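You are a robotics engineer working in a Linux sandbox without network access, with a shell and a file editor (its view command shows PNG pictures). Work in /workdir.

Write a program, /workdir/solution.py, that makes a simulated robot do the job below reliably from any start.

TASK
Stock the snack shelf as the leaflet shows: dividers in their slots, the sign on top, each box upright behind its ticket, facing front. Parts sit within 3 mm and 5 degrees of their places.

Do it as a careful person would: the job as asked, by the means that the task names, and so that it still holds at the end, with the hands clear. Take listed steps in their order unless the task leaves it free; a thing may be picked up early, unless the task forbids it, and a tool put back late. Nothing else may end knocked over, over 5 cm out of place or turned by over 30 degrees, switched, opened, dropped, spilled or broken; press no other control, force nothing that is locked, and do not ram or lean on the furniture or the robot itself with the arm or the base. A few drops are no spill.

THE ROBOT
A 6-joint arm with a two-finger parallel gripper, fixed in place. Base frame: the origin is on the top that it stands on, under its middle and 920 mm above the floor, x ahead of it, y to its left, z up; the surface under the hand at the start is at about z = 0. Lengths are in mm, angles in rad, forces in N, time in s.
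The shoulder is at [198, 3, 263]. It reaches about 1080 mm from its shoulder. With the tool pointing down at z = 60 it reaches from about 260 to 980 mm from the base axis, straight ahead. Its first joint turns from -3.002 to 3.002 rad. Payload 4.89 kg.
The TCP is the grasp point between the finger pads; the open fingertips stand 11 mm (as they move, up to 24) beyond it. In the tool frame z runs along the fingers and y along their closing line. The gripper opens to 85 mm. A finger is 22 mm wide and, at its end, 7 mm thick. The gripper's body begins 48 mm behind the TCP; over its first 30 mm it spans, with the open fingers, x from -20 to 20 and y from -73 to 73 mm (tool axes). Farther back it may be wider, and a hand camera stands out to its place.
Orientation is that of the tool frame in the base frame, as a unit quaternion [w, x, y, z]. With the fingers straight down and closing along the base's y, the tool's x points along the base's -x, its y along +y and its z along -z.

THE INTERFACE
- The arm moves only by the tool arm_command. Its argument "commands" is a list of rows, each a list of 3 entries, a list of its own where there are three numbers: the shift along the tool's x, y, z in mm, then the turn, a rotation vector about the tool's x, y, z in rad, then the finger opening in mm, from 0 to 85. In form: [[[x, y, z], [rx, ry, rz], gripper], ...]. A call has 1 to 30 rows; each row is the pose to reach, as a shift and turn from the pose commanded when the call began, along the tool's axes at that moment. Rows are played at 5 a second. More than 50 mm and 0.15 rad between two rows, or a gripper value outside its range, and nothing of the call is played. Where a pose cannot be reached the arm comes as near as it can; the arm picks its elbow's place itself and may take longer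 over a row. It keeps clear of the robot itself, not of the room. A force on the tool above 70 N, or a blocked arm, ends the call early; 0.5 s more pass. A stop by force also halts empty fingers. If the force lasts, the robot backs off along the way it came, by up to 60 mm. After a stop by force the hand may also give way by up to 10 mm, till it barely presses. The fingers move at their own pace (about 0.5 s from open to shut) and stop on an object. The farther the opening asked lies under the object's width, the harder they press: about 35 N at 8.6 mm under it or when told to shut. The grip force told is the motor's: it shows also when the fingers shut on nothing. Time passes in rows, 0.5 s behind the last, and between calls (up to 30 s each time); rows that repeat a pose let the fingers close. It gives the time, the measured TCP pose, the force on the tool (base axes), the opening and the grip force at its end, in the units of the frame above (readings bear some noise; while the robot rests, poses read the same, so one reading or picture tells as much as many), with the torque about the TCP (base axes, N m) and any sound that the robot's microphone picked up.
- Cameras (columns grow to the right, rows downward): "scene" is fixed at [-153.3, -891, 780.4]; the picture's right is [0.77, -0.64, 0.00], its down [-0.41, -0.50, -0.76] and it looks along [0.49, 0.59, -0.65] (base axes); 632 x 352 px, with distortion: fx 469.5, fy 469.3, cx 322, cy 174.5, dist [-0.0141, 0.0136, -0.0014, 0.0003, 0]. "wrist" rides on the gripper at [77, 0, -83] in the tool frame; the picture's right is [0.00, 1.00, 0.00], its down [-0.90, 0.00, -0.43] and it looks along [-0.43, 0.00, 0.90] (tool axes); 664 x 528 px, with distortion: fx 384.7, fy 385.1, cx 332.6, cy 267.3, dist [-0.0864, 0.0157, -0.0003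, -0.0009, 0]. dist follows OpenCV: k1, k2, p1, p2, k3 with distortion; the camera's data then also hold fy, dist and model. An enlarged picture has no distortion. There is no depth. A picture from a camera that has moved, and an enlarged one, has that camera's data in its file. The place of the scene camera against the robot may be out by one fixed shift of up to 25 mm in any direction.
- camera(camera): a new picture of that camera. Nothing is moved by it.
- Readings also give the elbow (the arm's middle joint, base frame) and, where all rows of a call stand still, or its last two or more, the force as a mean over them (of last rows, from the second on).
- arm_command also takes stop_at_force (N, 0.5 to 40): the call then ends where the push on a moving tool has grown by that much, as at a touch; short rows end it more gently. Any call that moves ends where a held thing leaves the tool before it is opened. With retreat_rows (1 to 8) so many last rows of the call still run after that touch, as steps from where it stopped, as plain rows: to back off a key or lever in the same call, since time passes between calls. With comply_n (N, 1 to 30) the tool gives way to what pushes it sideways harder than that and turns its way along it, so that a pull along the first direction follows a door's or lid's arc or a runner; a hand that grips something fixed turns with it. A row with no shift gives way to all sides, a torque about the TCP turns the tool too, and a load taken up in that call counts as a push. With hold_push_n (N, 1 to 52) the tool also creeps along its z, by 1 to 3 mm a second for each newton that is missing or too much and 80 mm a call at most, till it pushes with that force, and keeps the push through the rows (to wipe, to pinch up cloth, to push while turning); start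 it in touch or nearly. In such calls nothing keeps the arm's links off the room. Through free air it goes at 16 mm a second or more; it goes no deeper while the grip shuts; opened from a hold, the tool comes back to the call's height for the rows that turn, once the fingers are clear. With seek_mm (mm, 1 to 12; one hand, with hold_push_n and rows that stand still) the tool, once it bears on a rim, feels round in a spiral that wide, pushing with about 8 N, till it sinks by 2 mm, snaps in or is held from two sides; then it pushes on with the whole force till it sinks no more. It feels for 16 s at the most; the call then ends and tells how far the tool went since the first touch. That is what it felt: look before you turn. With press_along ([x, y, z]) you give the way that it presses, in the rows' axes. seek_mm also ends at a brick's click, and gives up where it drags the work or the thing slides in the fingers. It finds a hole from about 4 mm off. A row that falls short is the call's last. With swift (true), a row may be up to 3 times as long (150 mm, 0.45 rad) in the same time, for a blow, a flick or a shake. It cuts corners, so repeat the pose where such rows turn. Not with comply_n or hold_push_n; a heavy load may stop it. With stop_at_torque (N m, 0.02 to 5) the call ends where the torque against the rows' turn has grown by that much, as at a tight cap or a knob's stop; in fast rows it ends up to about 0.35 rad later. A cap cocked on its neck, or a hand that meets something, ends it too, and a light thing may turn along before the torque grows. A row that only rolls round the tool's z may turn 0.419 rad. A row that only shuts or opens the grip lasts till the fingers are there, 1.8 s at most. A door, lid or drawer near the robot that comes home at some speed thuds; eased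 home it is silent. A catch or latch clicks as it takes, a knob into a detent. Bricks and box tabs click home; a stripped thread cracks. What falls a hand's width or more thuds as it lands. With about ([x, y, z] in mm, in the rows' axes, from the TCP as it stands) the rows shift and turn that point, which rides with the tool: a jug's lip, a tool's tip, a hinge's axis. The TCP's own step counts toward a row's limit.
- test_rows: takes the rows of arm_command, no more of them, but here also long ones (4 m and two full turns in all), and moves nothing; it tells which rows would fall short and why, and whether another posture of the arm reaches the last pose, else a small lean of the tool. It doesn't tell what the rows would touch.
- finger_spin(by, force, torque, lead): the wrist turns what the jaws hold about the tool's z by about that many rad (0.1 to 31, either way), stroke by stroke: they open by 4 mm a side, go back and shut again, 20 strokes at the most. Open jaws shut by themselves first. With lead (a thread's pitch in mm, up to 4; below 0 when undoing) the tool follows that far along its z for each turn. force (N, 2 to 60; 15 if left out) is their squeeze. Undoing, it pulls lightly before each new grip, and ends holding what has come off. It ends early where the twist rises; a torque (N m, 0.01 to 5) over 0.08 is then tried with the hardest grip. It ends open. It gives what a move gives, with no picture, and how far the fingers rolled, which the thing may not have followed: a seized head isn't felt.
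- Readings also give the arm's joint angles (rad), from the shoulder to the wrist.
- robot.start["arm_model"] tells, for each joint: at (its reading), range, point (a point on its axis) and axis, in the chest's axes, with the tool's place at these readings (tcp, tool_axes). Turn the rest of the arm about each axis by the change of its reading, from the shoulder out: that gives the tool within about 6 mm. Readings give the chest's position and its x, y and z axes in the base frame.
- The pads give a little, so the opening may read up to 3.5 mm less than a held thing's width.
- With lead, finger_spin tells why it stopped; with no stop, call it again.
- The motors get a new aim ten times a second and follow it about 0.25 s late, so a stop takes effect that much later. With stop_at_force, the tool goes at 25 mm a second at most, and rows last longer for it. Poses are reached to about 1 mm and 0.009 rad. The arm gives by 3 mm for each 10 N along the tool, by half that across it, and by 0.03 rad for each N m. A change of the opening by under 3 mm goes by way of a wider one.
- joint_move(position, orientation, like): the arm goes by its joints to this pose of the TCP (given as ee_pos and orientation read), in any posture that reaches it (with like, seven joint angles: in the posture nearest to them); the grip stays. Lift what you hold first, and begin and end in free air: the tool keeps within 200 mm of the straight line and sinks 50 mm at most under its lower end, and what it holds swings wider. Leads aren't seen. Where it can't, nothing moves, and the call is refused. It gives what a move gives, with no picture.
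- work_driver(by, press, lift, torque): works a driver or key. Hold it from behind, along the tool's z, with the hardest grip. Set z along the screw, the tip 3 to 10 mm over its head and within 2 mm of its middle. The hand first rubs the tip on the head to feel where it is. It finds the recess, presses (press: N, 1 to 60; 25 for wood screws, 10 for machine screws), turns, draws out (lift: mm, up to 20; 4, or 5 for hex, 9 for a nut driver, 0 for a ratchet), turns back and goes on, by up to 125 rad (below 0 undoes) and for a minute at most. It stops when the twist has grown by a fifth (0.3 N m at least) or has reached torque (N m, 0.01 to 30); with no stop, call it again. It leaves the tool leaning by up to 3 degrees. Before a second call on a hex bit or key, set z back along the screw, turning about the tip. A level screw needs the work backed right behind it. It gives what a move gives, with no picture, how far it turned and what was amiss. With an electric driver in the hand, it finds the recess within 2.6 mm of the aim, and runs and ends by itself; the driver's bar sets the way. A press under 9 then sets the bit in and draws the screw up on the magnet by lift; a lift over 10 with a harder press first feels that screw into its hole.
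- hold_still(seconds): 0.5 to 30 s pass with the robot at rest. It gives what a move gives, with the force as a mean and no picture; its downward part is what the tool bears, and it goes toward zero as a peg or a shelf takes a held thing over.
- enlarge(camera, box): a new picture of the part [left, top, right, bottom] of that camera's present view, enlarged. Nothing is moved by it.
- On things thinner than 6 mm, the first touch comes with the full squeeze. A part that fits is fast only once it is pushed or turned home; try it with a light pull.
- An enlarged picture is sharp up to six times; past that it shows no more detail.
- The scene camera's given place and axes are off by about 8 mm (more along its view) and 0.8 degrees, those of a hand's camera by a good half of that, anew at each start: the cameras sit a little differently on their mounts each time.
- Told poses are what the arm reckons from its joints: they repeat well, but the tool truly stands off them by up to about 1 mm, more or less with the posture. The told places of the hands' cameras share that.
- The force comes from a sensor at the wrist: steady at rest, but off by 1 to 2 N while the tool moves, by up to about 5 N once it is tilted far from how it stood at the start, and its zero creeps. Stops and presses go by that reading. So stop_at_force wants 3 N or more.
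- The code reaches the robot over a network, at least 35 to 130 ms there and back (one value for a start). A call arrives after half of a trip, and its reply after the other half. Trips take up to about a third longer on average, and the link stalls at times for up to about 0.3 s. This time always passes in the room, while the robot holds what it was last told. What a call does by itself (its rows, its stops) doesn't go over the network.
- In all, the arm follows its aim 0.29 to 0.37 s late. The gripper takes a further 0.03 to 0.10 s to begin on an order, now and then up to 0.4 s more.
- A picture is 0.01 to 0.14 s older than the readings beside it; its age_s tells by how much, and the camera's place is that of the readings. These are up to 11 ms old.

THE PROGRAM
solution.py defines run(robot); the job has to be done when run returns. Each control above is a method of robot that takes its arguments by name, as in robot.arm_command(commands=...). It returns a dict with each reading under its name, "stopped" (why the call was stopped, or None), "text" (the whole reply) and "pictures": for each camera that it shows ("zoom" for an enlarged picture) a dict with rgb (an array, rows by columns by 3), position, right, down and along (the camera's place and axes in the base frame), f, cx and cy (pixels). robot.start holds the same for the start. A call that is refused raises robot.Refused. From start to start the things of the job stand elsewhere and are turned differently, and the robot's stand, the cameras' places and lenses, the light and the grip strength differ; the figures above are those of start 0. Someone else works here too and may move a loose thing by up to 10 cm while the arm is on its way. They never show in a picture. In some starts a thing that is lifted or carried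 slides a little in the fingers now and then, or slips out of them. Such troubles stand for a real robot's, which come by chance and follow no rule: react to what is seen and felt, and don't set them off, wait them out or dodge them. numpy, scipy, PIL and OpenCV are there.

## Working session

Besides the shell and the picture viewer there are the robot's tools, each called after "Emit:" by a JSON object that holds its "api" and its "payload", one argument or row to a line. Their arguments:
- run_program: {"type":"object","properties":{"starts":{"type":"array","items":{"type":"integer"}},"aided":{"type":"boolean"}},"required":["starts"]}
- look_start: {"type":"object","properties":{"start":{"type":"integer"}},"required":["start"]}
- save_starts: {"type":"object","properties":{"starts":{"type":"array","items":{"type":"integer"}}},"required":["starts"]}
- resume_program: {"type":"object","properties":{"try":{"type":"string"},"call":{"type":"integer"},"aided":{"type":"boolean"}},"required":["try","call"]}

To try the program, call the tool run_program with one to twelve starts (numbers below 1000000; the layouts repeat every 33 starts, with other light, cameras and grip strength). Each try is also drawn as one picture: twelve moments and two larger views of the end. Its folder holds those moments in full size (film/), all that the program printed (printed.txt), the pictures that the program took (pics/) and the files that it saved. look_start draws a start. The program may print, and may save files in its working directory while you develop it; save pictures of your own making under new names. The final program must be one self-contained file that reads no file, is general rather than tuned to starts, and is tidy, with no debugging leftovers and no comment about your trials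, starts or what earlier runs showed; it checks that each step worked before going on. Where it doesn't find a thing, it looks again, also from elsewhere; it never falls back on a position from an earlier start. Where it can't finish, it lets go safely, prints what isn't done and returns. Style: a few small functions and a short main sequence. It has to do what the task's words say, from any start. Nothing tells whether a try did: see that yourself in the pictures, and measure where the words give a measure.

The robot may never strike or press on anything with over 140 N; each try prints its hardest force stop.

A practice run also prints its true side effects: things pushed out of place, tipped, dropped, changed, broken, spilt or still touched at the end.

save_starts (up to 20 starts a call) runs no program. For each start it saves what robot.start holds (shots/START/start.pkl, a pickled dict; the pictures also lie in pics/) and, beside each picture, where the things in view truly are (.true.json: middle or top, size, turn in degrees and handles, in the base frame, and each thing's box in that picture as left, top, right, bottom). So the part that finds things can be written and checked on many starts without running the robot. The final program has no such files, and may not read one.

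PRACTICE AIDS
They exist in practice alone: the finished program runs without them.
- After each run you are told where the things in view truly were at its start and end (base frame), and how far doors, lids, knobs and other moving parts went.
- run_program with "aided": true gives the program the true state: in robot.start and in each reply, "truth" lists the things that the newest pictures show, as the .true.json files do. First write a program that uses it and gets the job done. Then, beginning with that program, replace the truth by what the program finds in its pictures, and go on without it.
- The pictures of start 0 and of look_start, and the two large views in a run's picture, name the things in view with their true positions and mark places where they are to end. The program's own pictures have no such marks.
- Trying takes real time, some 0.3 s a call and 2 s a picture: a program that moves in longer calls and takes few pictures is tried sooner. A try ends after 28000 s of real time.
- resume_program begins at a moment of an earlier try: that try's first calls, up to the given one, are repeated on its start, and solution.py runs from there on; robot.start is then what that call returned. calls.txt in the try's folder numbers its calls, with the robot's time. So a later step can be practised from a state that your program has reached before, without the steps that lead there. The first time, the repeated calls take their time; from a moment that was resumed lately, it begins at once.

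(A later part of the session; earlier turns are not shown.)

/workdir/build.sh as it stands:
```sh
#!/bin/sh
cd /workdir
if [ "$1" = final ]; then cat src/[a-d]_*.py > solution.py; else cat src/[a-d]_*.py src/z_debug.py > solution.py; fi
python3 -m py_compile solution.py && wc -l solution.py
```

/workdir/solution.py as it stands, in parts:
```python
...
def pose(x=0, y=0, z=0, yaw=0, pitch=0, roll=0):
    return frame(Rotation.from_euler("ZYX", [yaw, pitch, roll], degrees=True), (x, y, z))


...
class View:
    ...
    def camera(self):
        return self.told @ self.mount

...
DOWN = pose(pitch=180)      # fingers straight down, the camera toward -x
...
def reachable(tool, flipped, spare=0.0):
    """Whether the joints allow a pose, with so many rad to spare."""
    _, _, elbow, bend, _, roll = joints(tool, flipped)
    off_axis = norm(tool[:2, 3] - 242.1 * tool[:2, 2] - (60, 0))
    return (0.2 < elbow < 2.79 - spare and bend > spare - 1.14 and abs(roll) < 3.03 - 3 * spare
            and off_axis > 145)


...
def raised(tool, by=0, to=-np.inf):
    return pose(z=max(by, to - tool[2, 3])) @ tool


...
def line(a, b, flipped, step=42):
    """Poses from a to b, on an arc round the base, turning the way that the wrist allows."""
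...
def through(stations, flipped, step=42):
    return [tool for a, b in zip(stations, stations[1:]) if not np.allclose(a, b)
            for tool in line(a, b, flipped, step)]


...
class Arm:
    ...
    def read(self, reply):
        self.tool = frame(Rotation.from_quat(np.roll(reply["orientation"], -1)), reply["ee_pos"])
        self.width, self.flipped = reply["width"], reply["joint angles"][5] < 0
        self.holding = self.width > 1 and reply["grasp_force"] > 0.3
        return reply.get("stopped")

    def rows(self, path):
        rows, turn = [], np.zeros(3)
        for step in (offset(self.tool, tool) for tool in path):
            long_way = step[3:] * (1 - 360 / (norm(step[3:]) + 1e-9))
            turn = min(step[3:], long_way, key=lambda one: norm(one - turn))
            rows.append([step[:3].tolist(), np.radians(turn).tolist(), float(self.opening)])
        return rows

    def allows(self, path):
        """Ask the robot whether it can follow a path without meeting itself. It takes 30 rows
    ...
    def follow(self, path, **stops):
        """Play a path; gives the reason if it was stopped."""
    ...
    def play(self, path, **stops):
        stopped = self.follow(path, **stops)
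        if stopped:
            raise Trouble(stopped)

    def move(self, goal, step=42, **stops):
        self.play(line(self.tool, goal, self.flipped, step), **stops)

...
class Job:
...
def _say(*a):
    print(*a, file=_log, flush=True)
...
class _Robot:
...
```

```bash
cd /workdir && cat > tmp/probe6.py <<'EOF'

def run(robot):
    R=_Robot(robot); job=Job(R); arm=job.arm; T=[0]
    truth={t["name"]:t for t in robot.start["truth"]}
    rng=np.random.default_rng(int(robot.start["pictures"]["wrist"]["rgb"].sum()))
    def g(v,n=1,goal=None):
        arm.opening=v
        r=robot.arm_command(commands=arm.rows([arm.tool if goal is None else goal]*n))
        dt=r["clock"]-T[0];T[0]=r["clock"];arm.read(r)
        return r["width"],r["grasp_force"],dt,bool(r["stopped"])
    for name,h,a in (("wafer box",96,28.8),("fig roll box",74,27.6)):
        if name not in truth: continue
        t=truth[name]; x,y,_=t["centre"]
        cands=[pose(x,y,4+h-(5 if h>90 else 10),t["yaw"]+k)@DOWN for k in (0,180)]
        done=False
        for grasp in cands:
            up=raised(grasp,to=230)
            path=through([arm.tool,raised(arm.tool,to=290),raised(grasp,to=290),up],False)
            arm.opening=44
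            if all(reachable(p,False,0.02) for p in path+[grasp]) and arm.allows(path+[grasp]):
                done=True;break
        if not done: _say("P",name,"skipped");continue
        try: arm.play(path);arm.move(raised(grasp,30),20);arm.move(grasp,5,stop_at_force=6)
        except Trouble as e: _say("P",name,e);arm.follow(line(arm.tool,up,False));continue
        out=[];kinds="CBA";side=1;here=grasp
        for i in range(48 if h>90 else 24):
            k=kinds[i%3]
            wide=44+rng.uniform(-.6,.6)
            if k=="B": g(54);g(wide)
            else:
                g(wide);side=-side;here=grasp@pose(y=side*rng.uniform(.4,1),yaw=rng.uniform(-1.5,1.5));g(wide,2,here)
                if k=="C":
                    r=g(31.3,2);out.append("c%.1f/%.1f(%.1f)%s"%(*r[:3],"L"*r[3]));g(wide)
            r=g(a,3)
            out.append("%s%.1f/%.1f(%.1f)%s"%(k,*r[:3],"L"*r[3]))
            if r[1]<0.35 and r[0]<a+0.6 or r[3]:
                g(44);r=g(a,3);out.append("chk%.1f/%.1f"%r[:2])
                if r[1]<0.35: break
        _say("P",name,*out)
        g(44);arm.follow(line(arm.tool,up,False))
EOF
./build.sh; cat tmp/probe6.py >> solution.py
```

```text
1387 solution.py
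```

Emit:
{"api": "run_program", "payload": {
  "starts": [167,168,170,48,133,20,58,169,143,166],
  "aided": true
}}

```text
start 167: the program ran to its end; ended at 305 s after 225 calls; force stops 0; side effects: none; picture: runs/068_start167/film.png
truly, at the start (base frame, mm): stepped snack shelf middle [358.0, 43.0, 56.0], turned -90.0 degrees; gummy box middle [291.0, 507.0, 34.0], turned 78.0 degrees; shelf divider middle [293.0, 414.0, 30.0], turned -89.0 degrees; mint box middle [368.0, 347.0, 39.0], turned -134.0 degrees; shelf divider middle [293.0, 384.0, 30.0], turned -89.0 degrees; toffee box middle [437.0, 365.0, 37.0], turned -87.0 degrees; shelf divider middle [288.0, -332.0, 30.0], turned -87.0 degrees; fig roll box middle [357.0, -277.0, 41.0], turned -90.0 degrees; shelf divider middle [286.0, -302.0, 30.0], turned -87.0 degrees; almond box middle [381.0, -392.0, 38.0], turned -74.0 degrees; pretzel box middle [436.0, 479.0, 54.0], turned -90.0 degrees; shelf divider middle [293.0, 354.0, 30.0], turned -89.0 degrees; wafer box middle [372.0, 491.0, 52.0], turned -38.0 degrees; shelf divider middle [294.0, 324.0, 30.0], turned -89.0 degrees; cocoa box middle [435.0, -387.0, 56.0], turned -85.0 degrees; shelf divider middle [285.0, -272.0, 30.0], turned -87.0 degrees
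truly, at the end (base frame, mm): stepped snack shelf middle [358.0, 43.0, 56.0], turned -90.0 degrees; gummy box middle [291.0, 507.0, 34.0], turned 78.0 degrees; shelf divider middle [293.0, 414.0, 30.0], turned -89.0 degrees; mint box middle [368.0, 347.0, 39.0], turned -134.0 degrees; shelf divider middle [293.0, 384.0, 30.0], turned -89.0 degrees; toffee box middle [437.0, 365.0, 37.0], turned -87.0 degrees; shelf divider middle [288.0, -332.0, 30.0], turned -87.0 degrees; fig roll box middle [358.0, -277.0, 41.0], turned -89.0 degrees; shelf divider middle [286.0, -302.0, 30.0], turned -87.0 degrees; almond box middle [381.0, -392.0, 38.0], turned -74.0 degrees; pretzel box middle [436.0, 479.0, 54.0], turned -90.0 degrees; shelf divider middle [293.0, 354.0, 30.0], turned -89.0 degrees; wafer box middle [373.0, 492.0, 52.0], turned -38.0 degrees; shelf divider middle [294.0, 324.0, 30.0], turned -89.0 degrees; cocoa box middle [435.0, -387.0, 56.0], turned -85.0 degrees; shelf divider middle [285.0, -272.0, 30.0], turned -87.0 degrees

start 168: the program ran to its end; ended at 222 s after 167 calls; force stops 0; side effects: snack wafer broken; picture: runs/068_start168/film.png
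truly, at the start (base frame, mm): stepped snack shelf middle [344.0, -57.0, 56.0], turned -90.0 degrees; gummy box middle [261.0, 359.0, 34.0], turned -125.0 degrees; shelf divider middle [247.0, 292.0, 30.0], turned -92.0 degrees; mint box middle [308.0, 250.0, 39.0], turned -88.0 degrees; shelf divider middle [246.0, 262.0, 30.0], turned -92.0 degrees; toffee box middle [389.0, 236.0, 37.0], turned -90.0 degrees; shelf divider middle [277.0, -425.0, 30.0], turned -94.0 degrees; fig roll box middle [352.0, -379.0, 41.0], turned -97.0 degrees; shelf divider middle [279.0, -395.0, 30.0], turned -94.0 degrees; almond box middle [345.0, -492.0, 38.0], turned -93.0 degrees; pretzel box middle [393.0, 350.0, 54.0], turned -93.0 degrees; shelf divider middle [245.0, 232.0, 30.0], turned -92.0 degrees; wafer box middle [321.0, 353.0, 52.0], turned -95.0 degrees; shelf divider middle [244.0, 202.0, 30.0], turned -92.0 degrees; cocoa box middle [417.0, -497.0, 56.0], turned -92.0 degrees; shelf divider middle [281.0, -365.0, 30.0], turned -94.0 degrees
truly, at the end (base frame, mm): stepped snack shelf middle [344.0, -57.0, 56.0], turned -90.0 degrees; toffee box middle [389.0, 236.0, 37.0], turned -90.0 degrees; shelf divider middle [277.0, -425.0, 30.0], turned -94.0 degrees; fig roll box middle [353.0, -379.0, 41.0], turned -98.0 degrees; shelf divider middle [279.0, -395.0, 30.0], turned -94.0 degrees; almond box middle [345.0, -492.0, 38.0], turned -93.0 degrees; pretzel box middle [393.0, 350.0, 54.0], turned -93.0 degrees; cocoa box middle [417.0, -497.0, 56.0], turned -92.0 degrees; shelf divider middle [281.0, -365.0, 30.0], turned -94.0 degrees; oat box middle [272.0, -499.0, 50.0], turned -92.0 degrees; shelf divider middle [283.0, -335.0, 30.0], turned -94.0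 degrees; cheese bite box middle [424.0, -384.0, 54.0], turned -95.0 degrees; header sign middle [452.0, 291.0, 77.0], turned -92.0 degrees; stock tray middle [344.0, -435.0, 8.0], turned -94.0 degrees; sponge middle [170.0, -395.0, 16.0]; snack shelf leaflet middle [585.0, -470.0, 133.0], turned -90.0 degrees

start 170: the program ran to its end; ended at 135 s after 98 calls; force stops 0; side effects: none; picture: runs/068_start170/film.png
truly, at the start (base frame, mm): stepped snack shelf middle [369.0, -13.0, 56.0], turned -89.0 degrees; gummy box middle [316.0, 429.0, 34.0], turned -91.0 degrees; shelf divider middle [311.0, 355.0, 30.0], turned -93.0 degrees; mint box middle [380.0, 300.0, 39.0], turned -92.0 degrees; shelf divider middle [310.0, 325.0, 30.0], turned -93.0 degrees; toffee box middle [452.0, 296.0, 37.0], turned -91.0 degrees; shelf divider middle [277.0, -348.0, 30.0], turned -92.0 degrees; fig roll box middle [351.0, -300.0, 41.0], turned -95.0 degrees; shelf divider middle [278.0, -318.0, 30.0], turned -92.0 degrees; almond box middle [339.0, -425.0, 38.0], turned -122.0 degrees; pretzel box middle [459.0, 409.0, 54.0], turned -94.0 degrees; shelf divider middle [308.0, 295.0, 30.0], turned -93.0 degrees; wafer box middle [406.0, 417.0, 52.0], turned 88.0 degrees; shelf divider middle [306.0, 265.0, 30.0], turned -93.0 degrees; cocoa box middle [419.0, -417.0, 56.0], turned -90.0 degrees; shelf divider middle [280.0, -288.0, 30.0], turned -92.0 degrees
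truly, at the end (base frame, mm): stepped snack shelf middle [369.0, -13.0, 56.0], turned -89.0 degrees; gummy box middle [316.0, 429.0, 34.0], turned -91.0 degrees; shelf divider middle [311.0, 355.0, 30.0], turned -93.0 degrees; mint box middle [380.0, 300.0, 39.0], turned -92.0 degrees; shelf divider middle [310.0, 325.0, 30.0], turned -93.0 degrees; toffee box middle [452.0, 296.0, 37.0], turned -91.0 degrees; shelf divider middle [277.0, -348.0, 30.0], turned -92.0 degrees; fig roll box middle [350.0, -300.0, 41.0], turned -95.0 degrees; shelf divider middle [278.0, -318.0, 30.0], turned -92.0 degrees; almond box middle [339.0, -425.0, 38.0], turned -122.0 degrees; pretzel box middle [459.0, 409.0, 54.0], turned -94.0 degrees; shelf divider middle [308.0, 295.0, 30.0], turned -93.0 degrees; wafer box middle [407.0, 417.0, 52.0], turned 87.0 degrees; shelf divider middle [306.0, 265.0, 30.0], turned -93.0 degrees; cocoa box middle [419.0, -417.0, 56.0], turned -90.0 degrees; shelf divider middle [280.0, -288.0, 30.0], turned -92.0 degrees

start 48: the program ran to its end; ended at 326 s after 236 calls; force stops 0; side effects: snack wafer broken; snack fig broken; picture: runs/068_start48/film.png
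truly, at the start (base frame, mm): stepped snack shelf middle [350.0, -30.0, 56.0], turned -92.0 degrees; gummy box middle [316.0, 382.0, 34.0], turned 77.0 degrees; shelf divider middle [313.0, 322.0, 30.0], turned -87.0 degrees; mint box middle [387.0, 275.0, 39.0], turned -86.0 degrees; shelf divider middle [314.0, 292.0, 30.0], turned -87.0 degrees; toffee box middle [459.0, 279.0, 37.0], turned -85.0 degrees; shelf divider middle [271.0, -406.0, 30.0], turned -91.0 degrees; fig roll box middle [344.0, -356.0, 41.0], turned -94.0 degrees; shelf divider middle [271.0, -376.0, 30.0], turned -91.0 degrees; almond box middle [342.0, -470.0, 38.0], turned -90.0 degrees; pretzel box middle [453.0, 393.0, 54.0], turned -88.0 degrees; shelf divider middle [316.0, 262.0, 30.0], turned -87.0 degrees; wafer box middle [381.0, 389.0, 52.0], turned -90.0 degrees; shelf divider middle [317.0, 232.0, 30.0], turned -87.0 degrees; cocoa box middle [414.0, -471.0, 56.0], turned -89.0 degrees; shelf divider middle [272.0, -346.0, 30.0], turned -91.0 degrees
truly, at the end (base frame, mm): stepped snack shelf middle [350.0, -30.0, 56.0], turned -92.0 degrees; gummy box middle [316.0, 382.0, 34.0], turned 77.0 degrees; shelf divider middle [313.0, 322.0, 30.0], turned -87.0 degrees; mint box middle [387.0, 275.0, 39.0], turned -86.0 degrees; shelf divider middle [314.0, 292.0, 30.0], turned -87.0 degrees; toffee box middle [459.0, 279.0, 37.0], turned -85.0 degrees; shelf divider middle [271.0, -406.0, 30.0], turned -91.0 degrees; fig roll box middle [343.0, -356.0, 41.0], turned -93.0 degrees; shelf divider middle [271.0, -376.0, 30.0], turned -91.0 degrees; almond box middle [342.0, -470.0, 38.0], turned -90.0 degrees; pretzel box middle [453.0, 393.0, 54.0], turned -88.0 degrees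; shelf divider middle [316.0, 262.0, 30.0], turned -87.0 degrees; wafer box middle [382.0, 388.0, 52.0], turned -91.0 degrees; shelf divider middle [317.0, 232.0, 30.0], turned -87.0 degrees; cocoa box middle [414.0, -471.0, 56.0], turned -89.0 degrees; shelf divider middle [272.0, -346.0, 30.0], turned -91.0 degrees

start 133: the program ran to its end; ended at 34 s after 20 calls; force stops 0; side effects: none; picture: runs/068_start133/film.png
truly, at the start (base frame, mm): stepped snack shelf middle [277.0, 185.0, 56.0], turned -49.0 degrees; gummy box middle [-52.0, 458.0, 34.0], turned -40.0 degrees; shelf divider middle [3.0, 409.0, 30.0], turned -42.0 degrees; mint box middle [89.0, 428.0, 39.0], turned -41.0 degrees; shelf divider middle [25.0, 389.0, 30.0], turned -42.0 degrees; shelf divider middle [502.0, -96.0, 30.0], turned -43.0 degrees; fig roll box middle [514.0, -8.0, 41.0], turned -46.0 degrees; shelf divider middle [480.0, -75.0, 30.0], turned -43.0 degrees; almond box middle [598.0, -85.0, 38.0], turned -42.0 degrees; pretzel box middle [69.0, 557.0, 54.0], turned 150.0 degrees; shelf divider middle [47.0, 368.0, 30.0], turned -42.0 degrees; wafer box middle [-2.0, 493.0, 52.0], turned -71.0 degrees; shelf divider middle [70.0, 348.0, 30.0], turned -42.0 degrees; cocoa box middle [646.0, -32.0, 56.0], turned -41.0 degrees; shelf divider middle [458.0, -55.0, 30.0], turned -43.0 degrees; oat box middle [557.0, -146.0, 50.0], turned -41.0 degrees
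truly, at the end (base frame, mm): stepped snack shelf middle [277.0, 185.0, 56.0], turned -49.0 degrees; gummy box middle [-52.0, 458.0, 34.0], turned -40.0 degrees; shelf divider middle [3.0, 409.0, 30.0], turned -42.0 degrees; mint box middle [89.0, 428.0, 39.0], turned -41.0 degrees; shelf divider middle [25.0, 389.0, 30.0], turned -42.0 degrees; shelf divider middle [502.0, -96.0, 30.0], turned -43.0 degrees; fig roll box middle [514.0, -8.0, 41.0], turned -46.0 degrees; shelf divider middle [480.0, -75.0, 30.0], turned -43.0 degrees; almond box middle [598.0, -85.0, 38.0], turned -42.0 degrees; pretzel box middle [69.0, 557.0, 54.0], turned 150.0 degrees; shelf divider middle [47.0, 368.0, 30.0], turned -42.0 degrees; wafer box middle [-2.0, 493.0, 52.0], turned -72.0 degrees; shelf divider middle [70.0, 348.0, 30.0], turned -42.0 degrees; cocoa box middle [646.0, -32.0, 56.0], turned -41.0 degrees; shelf divider middle [458.0, -55.0, 30.0], turned -43.0 degrees; oat box middle [557.0, -146.0, 50.0], turned -41.0 degrees

start 20: the program ran to its end; ended at 164 s after 118 calls; force stops 0; side effects: snack wafer broken; picture: runs/068_start20/film.png
truly, at the start (base frame, mm): stepped snack shelf middle [350.0, -32.0, 56.0], turned -88.0 degrees; gummy box middle [310.0, 428.0, 34.0], turned -98.0 degrees; shelf divider middle [297.0, 355.0, 30.0], turned -100.0 degrees; mint box middle [359.0, 292.0, 39.0], turned -99.0 degrees; shelf divider middle [292.0, 325.0, 30.0], turned -100.0 degrees; toffee box middle [416.0, 292.0, 37.0], turned -98.0 degrees; shelf divider middle [287.0, -407.0, 30.0], turned -94.0 degrees; fig roll box middle [362.0, -361.0, 41.0], turned -97.0 degrees; shelf divider middle [289.0, -377.0, 30.0], turned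 -94.0 degrees; almond box middle [354.0, -475.0, 38.0], turned -93.0 degrees; pretzel box middle [450.0, 392.0, 54.0], turned -101.0 degrees; shelf divider middle [287.0, 296.0, 30.0], turned -100.0 degrees; wafer box middle [372.0, 417.0, 52.0], turned -60.0 degrees; shelf divider middle [282.0, 266.0, 30.0], turned -100.0 degrees; cocoa box middle [426.0, -480.0, 56.0], turned -92.0 degrees; shelf divider middle [291.0, -347.0, 30.0], turned -94.0 degrees
truly, at the end (base frame, mm): stepped snack shelf middle [350.0, -32.0, 56.0], turned -88.0 degrees; shelf divider middle [287.0, -407.0, 30.0], turned -94.0 degrees; fig roll box middle [362.0, -361.0, 41.0], turned -98.0 degrees; shelf divider middle [289.0, -377.0, 30.0], turned -94.0 degrees; almond box middle [354.0, -475.0, 38.0], turned -93.0 degrees; cocoa box middle [426.0, -480.0, 56.0], turned -92.0 degrees; shelf divider middle [291.0, -347.0, 30.0], turned -94.0 degrees; oat box middle [281.0, -481.0, 50.0], turned -92.0 degrees; shelf divider middle [293.0, -317.0, 30.0], turned -94.0 degrees; cheese bite box middle [434.0, -366.0, 54.0], turned -95.0 degrees; stock tray middle [353.0, -418.0, 8.0], turned -94.0 degrees; snack shelf leaflet middle [585.0, -397.0, 133.0], turned -90.0 degrees; sponge middle [170.0, -345.0, 16.0]; shortbread box middle [183.0, -525.0, 38.0], turned -87.0 degrees; can of tuna middle [167.0, -195.0, 19.0], turned -90.0 degrees; camera power switch middle [266.0, -732.0, 33.0], turned to -8.0 degrees (shut 8.0, open -8.0)
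truly, parts that move: camera power switch turns from 8 (shut) to -8 (open) degrees: -8 at the start, -8 to -8 on the way, -8 at the end

start 58: the program ran to its end; ended at 318 s after 234 calls; force stops 0; side effects: none; picture: runs/068_start58/film.png
truly, at the start (base frame, mm): stepped snack shelf middle [322.0, -167.0, 56.0], turned -89.0 degrees; gummy box middle [299.0, 257.0, 34.0], turned -148.0 degrees; shelf divider middle [302.0, 206.0, 30.0], turned -96.0 degrees; mint box middle [368.0, 147.0, 39.0], turned -95.0 degrees; shelf divider middle [299.0, 176.0, 30.0], turned -96.0 degrees; toffee box middle [440.0, 140.0, 37.0], turned -94.0 degrees; shelf divider middle [282.0, -542.0, 30.0], turned -92.0 degrees; fig roll box middle [356.0, -494.0, 41.0], turned -95.0 degrees; shelf divider middle [283.0, -512.0, 30.0], turned -92.0 degrees; almond box middle [351.0, -608.0, 38.0], turned -91.0 degrees; pretzel box middle [466.0, 234.0, 54.0], turned -104.0 degrees; shelf divider middle [296.0, 146.0, 30.0], turned -96.0 degrees; wafer box middle [380.0, 261.0, 52.0], turned -99.0 degrees; shelf divider middle [292.0, 116.0, 30.0], turned -96.0 degrees; cocoa box middle [423.0, -611.0, 56.0], turned -90.0 degrees; shelf divider middle [284.0, -482.0, 30.0], turned -92.0 degrees
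truly, at the end (base frame, mm): stepped snack shelf middle [322.0, -167.0, 56.0], turned -89.0 degrees; gummy box middle [299.0, 257.0, 34.0], turned -148.0 degrees; shelf divider middle [302.0, 206.0, 30.0], turned -96.0 degrees; mint box middle [368.0, 147.0, 39.0], turned -95.0 degrees; shelf divider middle [299.0, 176.0, 30.0], turned -96.0 degrees; toffee box middle [440.0, 140.0, 37.0], turned -94.0 degrees; shelf divider middle [282.0, -542.0, 30.0], turned -92.0 degrees; fig roll box middle [355.0, -494.0, 41.0], turned -96.0 degrees; shelf divider middle [283.0, -512.0, 30.0], turned -92.0 degrees; almond box middle [351.0, -608.0, 38.0], turned -91.0 degrees; pretzel box middle [466.0, 234.0, 54.0], turned -104.0 degrees; shelf divider middle [296.0, 146.0, 30.0], turned -96.0 degrees; wafer box middle [380.0, 261.0, 52.0], turned -98.0 degrees; shelf divider middle [292.0, 116.0, 30.0], turned -96.0 degrees; cocoa box middle [423.0, -611.0, 56.0], turned -90.0 degrees; shelf divider middle [284.0, -482.0, 30.0], turned -92.0 degrees

start 169: the program ran to its end; ended at 227 s after 178 calls; force stops 0; side effects: snack wafer broken; snack fig broken; picture: runs/068_start169/film.png
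truly, at the start (base frame, mm): stepped snack shelf middle [342.0, 27.0, 56.0], turned -93.0 degrees; gummy box middle [234.0, 445.0, 34.0], turned -78.0 degrees; shelf divider middle [247.0, 372.0, 30.0], turned -80.0 degrees; mint box middle [326.0, 334.0, 39.0], turned -79.0 degrees; shelf divider middle [252.0, 342.0, 30.0], turned -80.0 degrees; toffee box middle [397.0, 346.0, 37.0], turned -78.0 degrees; shelf divider middle [290.0, -345.0, 30.0], turned -89.0 degrees; fig roll box middle [361.0, -293.0, 41.0], turned -92.0 degrees; shelf divider middle [290.0, -315.0, 30.0], turned -89.0 degrees; almond box middle [364.0, -407.0, 38.0], turned -88.0 degrees; pretzel box middle [378.0, 458.0, 54.0], turned -81.0 degrees; shelf divider middle [257.0, 313.0, 30.0], turned -80.0 degrees; wafer box middle [307.0, 446.0, 52.0], turned -83.0 degrees; shelf divider middle [262.0, 283.0, 30.0], turned -80.0 degrees; cocoa box middle [436.0, -405.0, 56.0], turned -87.0 degrees; shelf divider middle [289.0, -285.0, 30.0], turned -89.0 degrees
truly, at the end (base frame, mm): stepped snack shelf middle [342.0, 27.0, 56.0], turned -93.0 degrees; mint box middle [326.0, 334.0, 39.0], turned -79.0 degrees; toffee box middle [397.0, 346.0, 37.0], turned -78.0 degrees; shelf divider middle [290.0, -345.0, 30.0], turned -89.0 degrees; fig roll box middle [360.0, -292.0, 41.0], turned -91.0 degrees; shelf divider middle [290.0, -315.0, 30.0], turned -89.0 degrees; almond box middle [364.0, -407.0, 38.0], turned -88.0 degrees; shelf divider middle [262.0, 283.0, 30.0], turned -80.0 degrees; cocoa box middle [436.0, -405.0, 56.0], turned -87.0 degrees; shelf divider middle [289.0, -285.0, 30.0], turned -89.0 degrees; oat box middle [292.0, -419.0, 50.0], turned -87.0 degrees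; shelf divider middle [288.0, -255.0, 30.0], turned -89.0 degrees; cheese bite box middle [433.0, -291.0, 54.0], turned -90.0 degrees; stock tray middle [357.0, -350.0, 8.0], turned -89.0 degrees; snack shelf leaflet middle [585.0, -370.0, 133.0], turned -90.0 degrees; sponge middle [170.0, -295.0, 16.0]

start 143: the program ran to its end; ended at 288 s after 230 calls; force stops 0; side effects: snack fig broken; picture: runs/068_start143/film.png
truly, at the start (base frame, mm): stepped snack shelf middle [340.0, 25.0, 56.0], turned -83.0 degrees; gummy box middle [290.0, 471.0, 34.0], turned -96.0 degrees; shelf divider middle [280.0, 397.0, 30.0], turned -98.0 degrees; mint box middle [345.0, 337.0, 39.0], turned -97.0 degrees; shelf divider middle [276.0, 368.0, 30.0], turned -98.0 degrees; toffee box middle [422.0, 342.0, 37.0], turned 126.0 degrees; shelf divider middle [284.0, -343.0, 30.0], turned -87.0 degrees; fig roll box middle [354.0, -289.0, 41.0], turned -90.0 degrees; shelf divider middle [283.0, -313.0, 30.0], turned -87.0 degrees; almond box middle [359.0, -403.0, 38.0], turned -86.0 degrees; pretzel box middle [432.0, 440.0, 54.0], turned -99.0 degrees; shelf divider middle [272.0, 338.0, 30.0], turned -98.0 degrees; wafer box middle [360.0, 450.0, 52.0], turned -101.0 degrees; shelf divider middle [268.0, 308.0, 30.0], turned -98.0 degrees; cocoa box middle [431.0, -399.0, 56.0], turned -85.0 degrees; shelf divider middle [281.0, -283.0, 30.0], turned -87.0 degrees
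truly, at the end (base frame, mm): stepped snack shelf middle [340.0, 25.0, 56.0], turned -83.0 degrees; gummy box middle [290.0, 471.0, 34.0], turned -96.0 degrees; shelf divider middle [284.0, -343.0, 30.0], turned -87.0 degrees; fig roll box middle [353.0, -289.0, 41.0], turned -91.0 degrees; shelf divider middle [283.0, -313.0, 30.0], turned -87.0 degrees; almond box middle [359.0, -403.0, 38.0], turned -86.0 degrees; cocoa box middle [431.0, -399.0, 56.0], turned -85.0 degrees; shelf divider middle [281.0, -283.0, 30.0], turned -87.0 degrees; oat box middle [288.0, -417.0, 50.0], turned -85.0 degrees; shelf divider middle [280.0, -253.0, 30.0], turned -87.0 degrees; cheese bite box middle [426.0, -285.0, 54.0], turned -88.0 degrees; header sign middle [483.0, 376.0, 77.0], turned -98.0 degrees; stock tray middle [351.0, -346.0, 8.0], turned -87.0 degrees; snack shelf leaflet middle [585.0, -370.0, 133.0], turned -90.0 degrees; sponge middle [170.0, -295.0, 16.0]; can of tuna middle [167.0, -145.0, 19.0], turned -90.0 degrees

start 166: the program ran to its end; ended at 239 s after 190 calls; force stops 0; side effects: none; picture: runs/068_start166/film.png
truly, at the start (base frame, mm): stepped snack shelf middle [277.0, 185.0, 56.0], turned -49.0 degrees; gummy box middle [-52.0, 458.0, 34.0], turned -40.0 degrees; shelf divider middle [3.0, 409.0, 30.0], turned -42.0 degrees; mint box middle [89.0, 428.0, 39.0], turned -41.0 degrees; shelf divider middle [25.0, 389.0, 30.0], turned -42.0 degrees; toffee box middle [129.0, 480.0, 37.0], turned -123.0 degrees; shelf divider middle [502.0, -96.0, 30.0], turned -43.0 degrees; fig roll box middle [514.0, -8.0, 41.0], turned -46.0 degrees; shelf divider middle [480.0, -75.0, 30.0], turned -43.0 degrees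; almond box middle [598.0, -85.0, 38.0], turned -42.0 degrees; pretzel box middle [69.0, 557.0, 54.0], turned 150.0 degrees; shelf divider middle [47.0, 368.0, 30.0], turned -42.0 degrees; wafer box middle [-2.0, 493.0, 52.0], turned -71.0 degrees; shelf divider middle [70.0, 348.0, 30.0], turned -42.0 degrees; cocoa box middle [646.0, -32.0, 56.0], turned -41.0 degrees; shelf divider middle [458.0, -55.0, 30.0], turned -43.0 degrees
truly, at the end (base frame, mm): stepped snack shelf middle [277.0, 185.0, 56.0], turned -49.0 degrees; gummy box middle [-52.0, 458.0, 34.0], turned -40.0 degrees; shelf divider middle [3.0, 409.0, 30.0], turned -42.0 degrees; mint box middle [89.0, 428.0, 39.0], turned -41.0 degrees; shelf divider middle [25.0, 389.0, 30.0], turned -42.0 degrees; toffee box middle [128.0, 480.0, 37.0], turned -123.0 degrees; shelf divider middle [502.0, -96.0, 30.0], turned -43.0 degrees; fig roll box middle [514.0, -8.0, 41.0], turned -46.0 degrees; shelf divider middle [480.0, -75.0, 30.0], turned -43.0 degrees; almond box middle [598.0, -85.0, 38.0], turned -42.0 degrees; pretzel box middle [69.0, 557.0, 54.0], turned 150.0 degrees; shelf divider middle [47.0, 368.0, 30.0], turned -42.0 degrees; wafer box middle [-1.0, 493.0, 52.0], turned -72.0 degrees; shelf divider middle [70.0, 348.0, 30.0], turned -42.0 degrees; cocoa box middle [646.0, -32.0, 56.0], turned -41.0 degrees; shelf divider middle [458.0, -55.0, 30.0], turned -43.0 degrees
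```

```bash
cd /workdir; for r in runs/068*; do echo $r; grep "^P" $r/log.txt | awk '{s=$1" "$2" n="NF; for(i=4;i<=NF;i++){ if($i~/L$/||$i~/chk/||$i~/skip/||($2=="wafer"&&$i~/\((1\.[789]|2\..)\)/) || i>NF-3) s=s" "i":"$i}; print s}' | cut -c1-420; cat $r/printed.txt | tail -3; done
```

```text
runs/068_start133
P wafer n=6 4:c30.7/0.2(1.3) 5:C28.8/0.1(1.9)L 6:chk28.8/0.0
P fig n=36 34:the 35:tool 36:got
runs/068_start143
P wafer n=67 65:C29.7/1.5(1.5) 66:B29.7/2.7(1.5) 67:A29.7/3.4(1.4)
P fig n=19 17:c30.8/0.1(1.3) 18:C28.3/0.1(1.9)L 19:chk27.2/0.1
runs/068_start166
P wafer n=67 45:C29.4/3.1(1.7) 65:C29.4/2.5(1.5) 66:B29.4/2.4(1.5) 67:A29.4/2.7(1.5)
P fig n=36 34:the 35:tool 36:got
runs/068_start167
P wafer n=67 35:A29.6/2.1(1.7) 40:c31.5/0.3(1.8) 65:C29.6/2.5(1.6) 66:B29.6/2.3(1.5) 67:A29.6/1.5(1.6)
P fig n=17 15:B27.9/1.3(1.6) 16:A27.9/0.5(1.7)L 17:chk27.2/0.1
runs/068_start168
P wafer n=27 25:C29.5/3.2(1.5) 26:B33.2/0.0(1.7)L 27:chk28.8/0.1
P fig n=36 34:C26.7/2.3(1.8) 35:B28.0/1.1(1.6) 36:A26.7/2.4(1.7)
runs/068_start169
P wafer n=44 42:B29.6/3.8(1.5) 43:A29.2/0.1(1.7)L 44:chk29.2/0.0
P fig n=23 21:c30.7/0.0(1.3) 22:C28.5/0.1(1.6)L 23:chk27.8/0.1
runs/068_start170
P wafer n=6 4:c31.2/0.0(1.3) 5:C28.5/0.1(1.8)L 6:chk28.5/0.2
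P fig n=33 12:A28.5/0.4(1.8)L 13:chk28.0/1.1 15:C30.4/0.1(1.8)L 16:chk28.5/0.8 31:c31.7/0.6(1.4) 32:C28.0/0.1(1.5) 33:chk28.5/0.1
runs/068_start20
P wafer n=8 6:B29.6/3.6(1.6) 7:A28.9/0.0(1.7)L 8:chk28.9/0.0
P fig n=37 23:B27.6/1.4(1.5)L 24:chk26.8/2.4 35:C28.1/1.1(1.6) 36:B26.5/2.7(1.8) 37:A27.6/1.2(1.6)
runs/068_start48
P wafer n=52 27:A30.0/1.1(1.8) 41:C29.7/3.4(1.7) 49:C29.7/3.3(1.8) 50:B29.7/3.3(1.6) 51:A29.1/0.1(1.8)L 52:chk29.1/0.0
P fig n=36 34:C26.7/2.5(1.6) 35:B28.5/0.0(1.8)L 36:chk27.6/0.1
runs/068_start58
P wafer n=67 19:A29.7/2.1(1.8) 65:C29.7/2.0(1.6) 66:B29.7/2.4(1.6) 67:A29.7/2.2(1.6)
P fig n=21 12:A28.1/0.0(1.8)L 13:chk27.6/1.1 16:chk28.3/1.3 19:c32.0/0.1(1.4) 20:C28.1/0.3(1.6) 21:chk28.3/0.1
```

```bash
cd /workdir && cat > tmp/probe7.py <<'EOF'

def run(robot):
    R=_Robot(robot); job=Job(R); arm=job.arm; T=[0]; out=[]
    t={t["name"]:t for t in robot.start["truth"]}["wafer box"]; x,y,_=t["centre"]
    def g(v,n=1,goal=None):
        arm.opening=v
        r=robot.arm_command(commands=arm.rows([arm.tool if goal is None else goal]*n))
        dt=r["clock"]-T[0];T[0]=r["clock"];arm.read(r)
        if n>1: out.append("%.1f>%.1f/%.1f(%.1f)%s"%(v,r["width"],r["grasp_force"],dt,"L"*bool(r["stopped"])))
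        return r["grasp_force"]
    hard={(307,446):4.5,(372,417):6.5,(381,389):8}.get((x,y))
    wide=80 if hard else 44
    for grasp in [pose(x,y,4+96-(8 if hard else 5),t["yaw"]+k+90*bool(hard))@DOWN for k in (0,180)]:
        up=raised(grasp,to=230)
        path=through([arm.tool,raised(arm.tool,to=290),raised(grasp,to=290),up],False)
        arm.opening=wide
        if all(reachable(p,False,0.02) for p in path+[grasp]) and arm.allows(path+[grasp]): break
    arm.play(path);arm.move(raised(grasp,30),20);arm.move(grasp,5,stop_at_force=6)
    if hard:
        for a in (64.8,64.8,64,63,66-hard): g(a,3);g(wide)
        for a in np.arange(65,54,-1.):
            f=g(a,3);g(wide)
            if f>0.6: break
    else:
        for a in (29.7,28.8,28.8,28.8): g(a,3);g(wide)
    _say("P",*out)
    arm.follow(line(arm.tool,up,False))
EOF
./build.sh; cat tmp/probe7.py >> solution.py
```

```text
1387 solution.py
```

Emit:
{"api": "run_program", "payload": {
  "starts": [170,133,169,20,48],
  "aided": true
}}

```text
start 170: the program ran to its end; ended at 21 s after 13 calls; force stops 0; side effects: none; picture: runs/069_start170/film.png
truly, at the start (base frame, mm): stepped snack shelf middle [369.0, -13.0, 56.0], turned -89.0 degrees; gummy box middle [316.0, 429.0, 34.0], turned -91.0 degrees; shelf divider middle [311.0, 355.0, 30.0], turned -93.0 degrees; mint box middle [380.0, 300.0, 39.0], turned -92.0 degrees; shelf divider middle [310.0, 325.0, 30.0], turned -93.0 degrees; toffee box middle [452.0, 296.0, 37.0], turned -91.0 degrees; shelf divider middle [277.0, -348.0, 30.0], turned -92.0 degrees; fig roll box middle [351.0, -300.0, 41.0], turned -95.0 degrees; shelf divider middle [278.0, -318.0, 30.0], turned -92.0 degrees; almond box middle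 [339.0, -425.0, 38.0], turned -122.0 degrees; pretzel box middle [459.0, 409.0, 54.0], turned -94.0 degrees; shelf divider middle [308.0, 295.0, 30.0], turned -93.0 degrees; wafer box middle [406.0, 417.0, 52.0], turned 88.0 degrees; shelf divider middle [306.0, 265.0, 30.0], turned -93.0 degrees; cocoa box middle [419.0, -417.0, 56.0], turned -90.0 degrees; shelf divider middle [280.0, -288.0, 30.0], turned -92.0 degrees
truly, at the end (base frame, mm): stepped snack shelf middle [369.0, -13.0, 56.0], turned -89.0 degrees; gummy box middle [316.0, 429.0, 34.0], turned -91.0 degrees; shelf divider middle [311.0, 355.0, 30.0], turned -93.0 degrees; mint box middle [380.0, 300.0, 39.0], turned -92.0 degrees; shelf divider middle [310.0, 325.0, 30.0], turned -93.0 degrees; toffee box middle [452.0, 296.0, 37.0], turned -91.0 degrees; shelf divider middle [277.0, -348.0, 30.0], turned -92.0 degrees; fig roll box middle [351.0, -300.0, 41.0], turned -95.0 degrees; shelf divider middle [278.0, -318.0, 30.0], turned -92.0 degrees; almond box middle [339.0, -425.0, 38.0], turned -122.0 degrees; pretzel box middle [459.0, 409.0, 54.0], turned -94.0 degrees; shelf divider middle [308.0, 295.0, 30.0], turned -93.0 degrees; wafer box middle [406.0, 417.0, 52.0], turned 88.0 degrees; shelf divider middle [306.0, 265.0, 30.0], turned -93.0 degrees; cocoa box middle [419.0, -417.0, 56.0], turned -90.0 degrees; shelf divider middle [280.0, -288.0, 30.0], turned -92.0 degrees

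start 133: the program ran to its end; ended at 23 s after 14 calls; force stops 0; side effects: none; picture: runs/069_start133/film.png
truly, at the start (base frame, mm): stepped snack shelf middle [277.0, 185.0, 56.0], turned -49.0 degrees; gummy box middle [-52.0, 458.0, 34.0], turned -40.0 degrees; shelf divider middle [3.0, 409.0, 30.0], turned -42.0 degrees; mint box middle [89.0, 428.0, 39.0], turned -41.0 degrees; shelf divider middle [25.0, 389.0, 30.0], turned -42.0 degrees; shelf divider middle [502.0, -96.0, 30.0], turned -43.0 degrees; fig roll box middle [514.0, -8.0, 41.0], turned -46.0 degrees; shelf divider middle [480.0, -75.0, 30.0], turned -43.0 degrees; almond box middle [598.0, -85.0, 38.0], turned -42.0 degrees; pretzel box middle [69.0, 557.0, 54.0], turned 150.0 degrees; shelf divider middle [47.0, 368.0, 30.0], turned -42.0 degrees; wafer box middle [-2.0, 493.0, 52.0], turned -71.0 degrees; shelf divider middle [70.0, 348.0, 30.0], turned -42.0 degrees; cocoa box middle [646.0, -32.0, 56.0], turned -41.0 degrees; shelf divider middle [458.0, -55.0, 30.0], turned -43.0 degrees; oat box middle [557.0, -146.0, 50.0], turned -41.0 degrees
truly, at the end (base frame, mm): stepped snack shelf middle [277.0, 185.0, 56.0], turned -49.0 degrees; gummy box middle [-52.0, 458.0, 34.0], turned -40.0 degrees; shelf divider middle [3.0, 409.0, 30.0], turned -42.0 degrees; mint box middle [89.0, 428.0, 39.0], turned -41.0 degrees; shelf divider middle [25.0, 389.0, 30.0], turned -42.0 degrees; toffee box middle [129.0, 480.0, 37.0], turned -123.0 degrees; shelf divider middle [502.0, -96.0, 30.0], turned -43.0 degrees; fig roll box middle [514.0, -8.0, 41.0], turned -46.0 degrees; shelf divider middle [480.0, -75.0, 30.0], turned -43.0 degrees; almond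 box middle [598.0, -85.0, 38.0], turned -42.0 degrees; pretzel box middle [69.0, 557.0, 54.0], turned 150.0 degrees; shelf divider middle [47.0, 368.0, 30.0], turned -42.0 degrees; wafer box middle [-2.0, 493.0, 52.0], turned -71.0 degrees; shelf divider middle [70.0, 348.0, 30.0], turned -42.0 degrees; cocoa box middle [646.0, -32.0, 56.0], turned -41.0 degrees; shelf divider middle [458.0, -55.0, 30.0], turned -43.0 degrees

start 169: the program ran to its end; ended at 42 s after 30 calls; force stops 0; side effects: snack wafer broken; picture: runs/069_start169/film.png
truly, at the start (base frame, mm): stepped snack shelf middle [342.0, 27.0, 56.0], turned -93.0 degrees; gummy box middle [234.0, 445.0, 34.0], turned -78.0 degrees; shelf divider middle [247.0, 372.0, 30.0], turned -80.0 degrees; mint box middle [326.0, 334.0, 39.0], turned -79.0 degrees; shelf divider middle [252.0, 342.0, 30.0], turned -80.0 degrees; toffee box middle [397.0, 346.0, 37.0], turned -78.0 degrees; shelf divider middle [290.0, -345.0, 30.0], turned -89.0 degrees; fig roll box middle [361.0, -293.0, 41.0], turned -92.0 degrees; shelf divider middle [290.0, -315.0, 30.0], turned -89.0 degrees; almond box middle [364.0, -407.0, 38.0], turned -88.0 degrees; pretzel box middle [378.0, 458.0, 54.0], turned -81.0 degrees; shelf divider middle [257.0, 313.0, 30.0], turned -80.0 degrees; wafer box middle [307.0, 446.0, 52.0], turned -83.0 degrees; shelf divider middle [262.0, 283.0, 30.0], turned -80.0 degrees; cocoa box middle [436.0, -405.0, 56.0], turned -87.0 degrees; shelf divider middle [289.0, -285.0, 30.0], turned -89.0 degrees
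truly, at the end (base frame, mm): stepped snack shelf middle [342.0, 27.0, 56.0], turned -93.0 degrees; gummy box middle [234.0, 445.0, 34.0], turned -78.0 degrees; shelf divider middle [247.0, 372.0, 30.0], turned -80.0 degrees; mint box middle [326.0, 334.0, 39.0], turned -79.0 degrees; shelf divider middle [252.0, 342.0, 30.0], turned -80.0 degrees; toffee box middle [397.0, 346.0, 37.0], turned -78.0 degrees; shelf divider middle [290.0, -345.0, 30.0], turned -89.0 degrees; fig roll box middle [361.0, -293.0, 41.0], turned -92.0 degrees; shelf divider middle [290.0, -315.0, 30.0], turned -89.0 degrees; almond box middle [364.0, -407.0, 38.0], turned -88.0 degrees; pretzel box middle [378.0, 458.0, 54.0], turned -81.0 degrees; shelf divider middle [257.0, 313.0, 30.0], turned -80.0 degrees; wafer box middle [307.0, 446.0, 52.0], turned -83.0 degrees; shelf divider middle [262.0, 283.0, 30.0], turned -80.0 degrees; cocoa box middle [436.0, -405.0, 56.0], turned -87.0 degrees; shelf divider middle [289.0, -285.0, 30.0], turned -89.0 degrees

start 20: the program ran to its end; ended at 38 s after 24 calls; force stops 0; side effects: none; picture: runs/069_start20/film.png
truly, at the start (base frame, mm): stepped snack shelf middle [350.0, -32.0, 56.0], turned -88.0 degrees; gummy box middle [310.0, 428.0, 34.0], turned -98.0 degrees; shelf divider middle [297.0, 355.0, 30.0], turned -100.0 degrees; mint box middle [359.0, 292.0, 39.0], turned -99.0 degrees; shelf divider middle [292.0, 325.0, 30.0], turned -100.0 degrees; toffee box middle [416.0, 292.0, 37.0], turned -98.0 degrees; shelf divider middle [287.0, -407.0, 30.0], turned -94.0 degrees; fig roll box middle [362.0, -361.0, 41.0], turned -97.0 degrees; shelf divider middle [289.0, -377.0, 30.0], turned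 -94.0 degrees; almond box middle [354.0, -475.0, 38.0], turned -93.0 degrees; pretzel box middle [450.0, 392.0, 54.0], turned -101.0 degrees; shelf divider middle [287.0, 296.0, 30.0], turned -100.0 degrees; wafer box middle [372.0, 417.0, 52.0], turned -60.0 degrees; shelf divider middle [282.0, 266.0, 30.0], turned -100.0 degrees; cocoa box middle [426.0, -480.0, 56.0], turned -92.0 degrees; shelf divider middle [291.0, -347.0, 30.0], turned -94.0 degrees
truly, at the end (base frame, mm): stepped snack shelf middle [350.0, -32.0, 56.0], turned -88.0 degrees; gummy box middle [310.0, 428.0, 34.0], turned -98.0 degrees; shelf divider middle [297.0, 355.0, 30.0], turned -100.0 degrees; mint box middle [359.0, 292.0, 39.0], turned -99.0 degrees; shelf divider middle [292.0, 325.0, 30.0], turned -100.0 degrees; toffee box middle [416.0, 292.0, 37.0], turned -98.0 degrees; shelf divider middle [287.0, -407.0, 30.0], turned -94.0 degrees; fig roll box middle [362.0, -361.0, 41.0], turned -97.0 degrees; shelf divider middle [289.0, -377.0, 30.0], turned -94.0 degrees; almond box middle [354.0, -475.0, 38.0], turned -93.0 degrees; pretzel box middle [450.0, 392.0, 54.0], turned -101.0 degrees; shelf divider middle [287.0, 296.0, 30.0], turned -100.0 degrees; wafer box middle [372.0, 417.0, 52.0], turned -60.0 degrees; shelf divider middle [282.0, 266.0, 30.0], turned -100.0 degrees; cocoa box middle [426.0, -480.0, 56.0], turned -92.0 degrees; shelf divider middle [291.0, -347.0, 30.0], turned -94.0 degrees

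start 48: the program ran to its end; ended at 54 s after 36 calls; force stops 0; side effects: snack wafer broken; picture: runs/069_start48/film.png
truly, at the start (base frame, mm): stepped snack shelf middle [350.0, -30.0, 56.0], turned -92.0 degrees; gummy box middle [316.0, 382.0, 34.0], turned 77.0 degrees; shelf divider middle [313.0, 322.0, 30.0], turned -87.0 degrees; mint box middle [387.0, 275.0, 39.0], turned -86.0 degrees; shelf divider middle [314.0, 292.0, 30.0], turned -87.0 degrees; toffee box middle [459.0, 279.0, 37.0], turned -85.0 degrees; shelf divider middle [271.0, -406.0, 30.0], turned -91.0 degrees; fig roll box middle [344.0, -356.0, 41.0], turned -94.0 degrees; shelf divider middle [271.0, -376.0, 30.0], turned -91.0 degrees; almond box middle [342.0, -470.0, 38.0], turned -90.0 degrees; pretzel box middle [453.0, 393.0, 54.0], turned -88.0 degrees; shelf divider middle [316.0, 262.0, 30.0], turned -87.0 degrees; wafer box middle [381.0, 389.0, 52.0], turned -90.0 degrees; shelf divider middle [317.0, 232.0, 30.0], turned -87.0 degrees; cocoa box middle [414.0, -471.0, 56.0], turned -89.0 degrees; shelf divider middle [272.0, -346.0, 30.0], turned -91.0 degrees
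truly, at the end (base frame, mm): stepped snack shelf middle [350.0, -30.0, 56.0], turned -92.0 degrees; gummy box middle [316.0, 382.0, 34.0], turned 77.0 degrees; shelf divider middle [313.0, 322.0, 30.0], turned -87.0 degrees; mint box middle [387.0, 275.0, 39.0], turned -86.0 degrees; shelf divider middle [314.0, 292.0, 30.0], turned -87.0 degrees; toffee box middle [459.0, 279.0, 37.0], turned -85.0 degrees; almond box middle [342.0, -470.0, 38.0], turned -90.0 degrees; pretzel box middle [453.0, 393.0, 54.0], turned -88.0 degrees; shelf divider middle [316.0, 262.0, 30.0], turned -87.0 degrees; wafer box middle [381.0, 389.0, 52.0], turned -90.0 degrees; shelf divider middle [317.0, 232.0, 30.0], turned -87.0 degrees; cocoa box middle [414.0, -471.0, 56.0], turned -89.0 degrees; oat box middle [279.0, -464.0, 50.0], turned 0.0 degrees; cheese bite box middle [416.0, -357.0, 54.0], turned -92.0 degrees; header sign middle [516.0, 339.0, 77.0], turned -87.0 degrees; stock tray middle [404.0, 333.0, 14.0], turned -87.0 degrees
```

```bash
cd /workdir; for r in runs/069*; do echo $r; grep "^P" $r/log.txt; cat $r/printed.txt | tail -3; done
```

```text
runs/069_start133
P 29.7>30.1/0.4(11.8) 28.8>28.8/0.1(1.9)L 28.8>28.8/0.1(1.5) 28.8>28.8/0.1(1.5)
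runs/069_start169
P 64.8>65.5/1.4(10.9) 64.8>65.5/0.8(1.5) 64.0>64.0/0.0(1.7)L 63.0>63.3/0.1(1.5) 61.5>62.2/0.1(1.5) 65.0>65.1/0.1(1.5) 64.0>64.0/0.1(1.5) 63.0>63.3/0.0(1.5) 62.0>62.2/0.0(1.5) 61.0>61.0/0.1(1.4) 60.0>59.9/0.1(1.5) 59.0>59.6/1.4(1.5)
runs/069_start170
P 29.7>30.1/0.2(10.1) 28.8>30.1/1.5(1.6) 28.8>29.6/1.9(1.5) 28.8>29.6/2.1(1.5)
runs/069_start20
P 64.8>65.5/1.6(11.7) 64.8>65.5/0.8(1.6) 64.0>64.7/6.5(1.7) 63.0>64.7/7.4(1.8) 59.5>61.6/9.9(2.3) 65.0>64.7/0.1(1.6) 64.0>64.0/0.1(1.6) 63.0>63.2/0.5(1.5) 62.0>62.4/1.6(1.6)
runs/069_start48
P 64.8>65.7/1.3(11.4) 64.8>64.8/5.4(1.9) 64.0>64.8/0.2(1.8)L 63.0>63.6/0.1(1.6) 58.0>57.6/0.0(1.9)L 65.0>64.8/0.0(1.6) 64.0>63.6/0.1(1.6) 63.0>62.7/0.0(1.6) 62.0>61.5/0.0(1.5) 61.0>60.9/0.1(1.6) 60.0>59.7/0.0(1.6) 59.0>58.8/0.0(1.6) 58.0>57.6/0.0(1.6) 57.0>56.7/0.0(1.6) 56.0>56.1/0.9(1.6)
```

```bash
cd /workdir && cat > tmp/head7.py <<'EOF'

def run(robot):
    R=_Robot(robot); job=Job(R); arm=job.arm; T=[0]; out=[]
    t={t["name"]:t for t in robot.start["truth"]}["wafer box"]; x,y,_=t["centre"]
    def g(v,n=1,goal=None,**k):
        arm.opening=v
        r=robot.arm_command(commands=arm.rows([arm.tool if goal is None else goal]*n),**k)
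        dt=r["clock"]-T[0];T[0]=r["clock"];arm.read(r)
        if v<35: out.append("%.1f>%.1f/%.1f(%.1f)%s"%(v,r["width"],r["grasp_force"],dt,"L"*bool(r["stopped"])))
        return r["grasp_force"]
    wide=44
    for grasp in [pose(x,y,4+96-5,t["yaw"]+k)@DOWN for k in (0,180)]:
        up=raised(grasp,to=230)
        path=through([arm.tool,raised(arm.tool,to=290),raised(grasp,to=290),up],False)
        arm.opening=wide
        if all(reachable(p,False,0.02) for p in path+[grasp]) and arm.allows(path+[grasp]): break
    arm.play(path);arm.move(raised(grasp,30),20);arm.move(grasp,5,stop_at_force=6);T[0]=R.last["clock"]
EOF
cat > tmp/body.py <<'EOF'
    for i in range(10):
        g(44,1,raised(grasp,4)); t0=T[0]
        g(28.8,1,grasp)
        for k in range(7):
            r=robot.camera(camera="scene") if i<4 else robot.test_rows(commands=[[[0,0,0],[0,0,0],28.8]])
            if "width" not in r: out.append(str(list(r)));break
            out.append("[%.2f %.1f/%.1f]"%(r["clock"]-t0,r["width"],r["grasp_force"]))
        T[0]=r.get("clock",0)
        _say("P",*out);out.clear()
    g(44);arm.follow(line(arm.tool,up,False))
EOF
./build.sh; cat tmp/head7.py tmp/body.py >> solution.py
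```

```text
1387 solution.py
```

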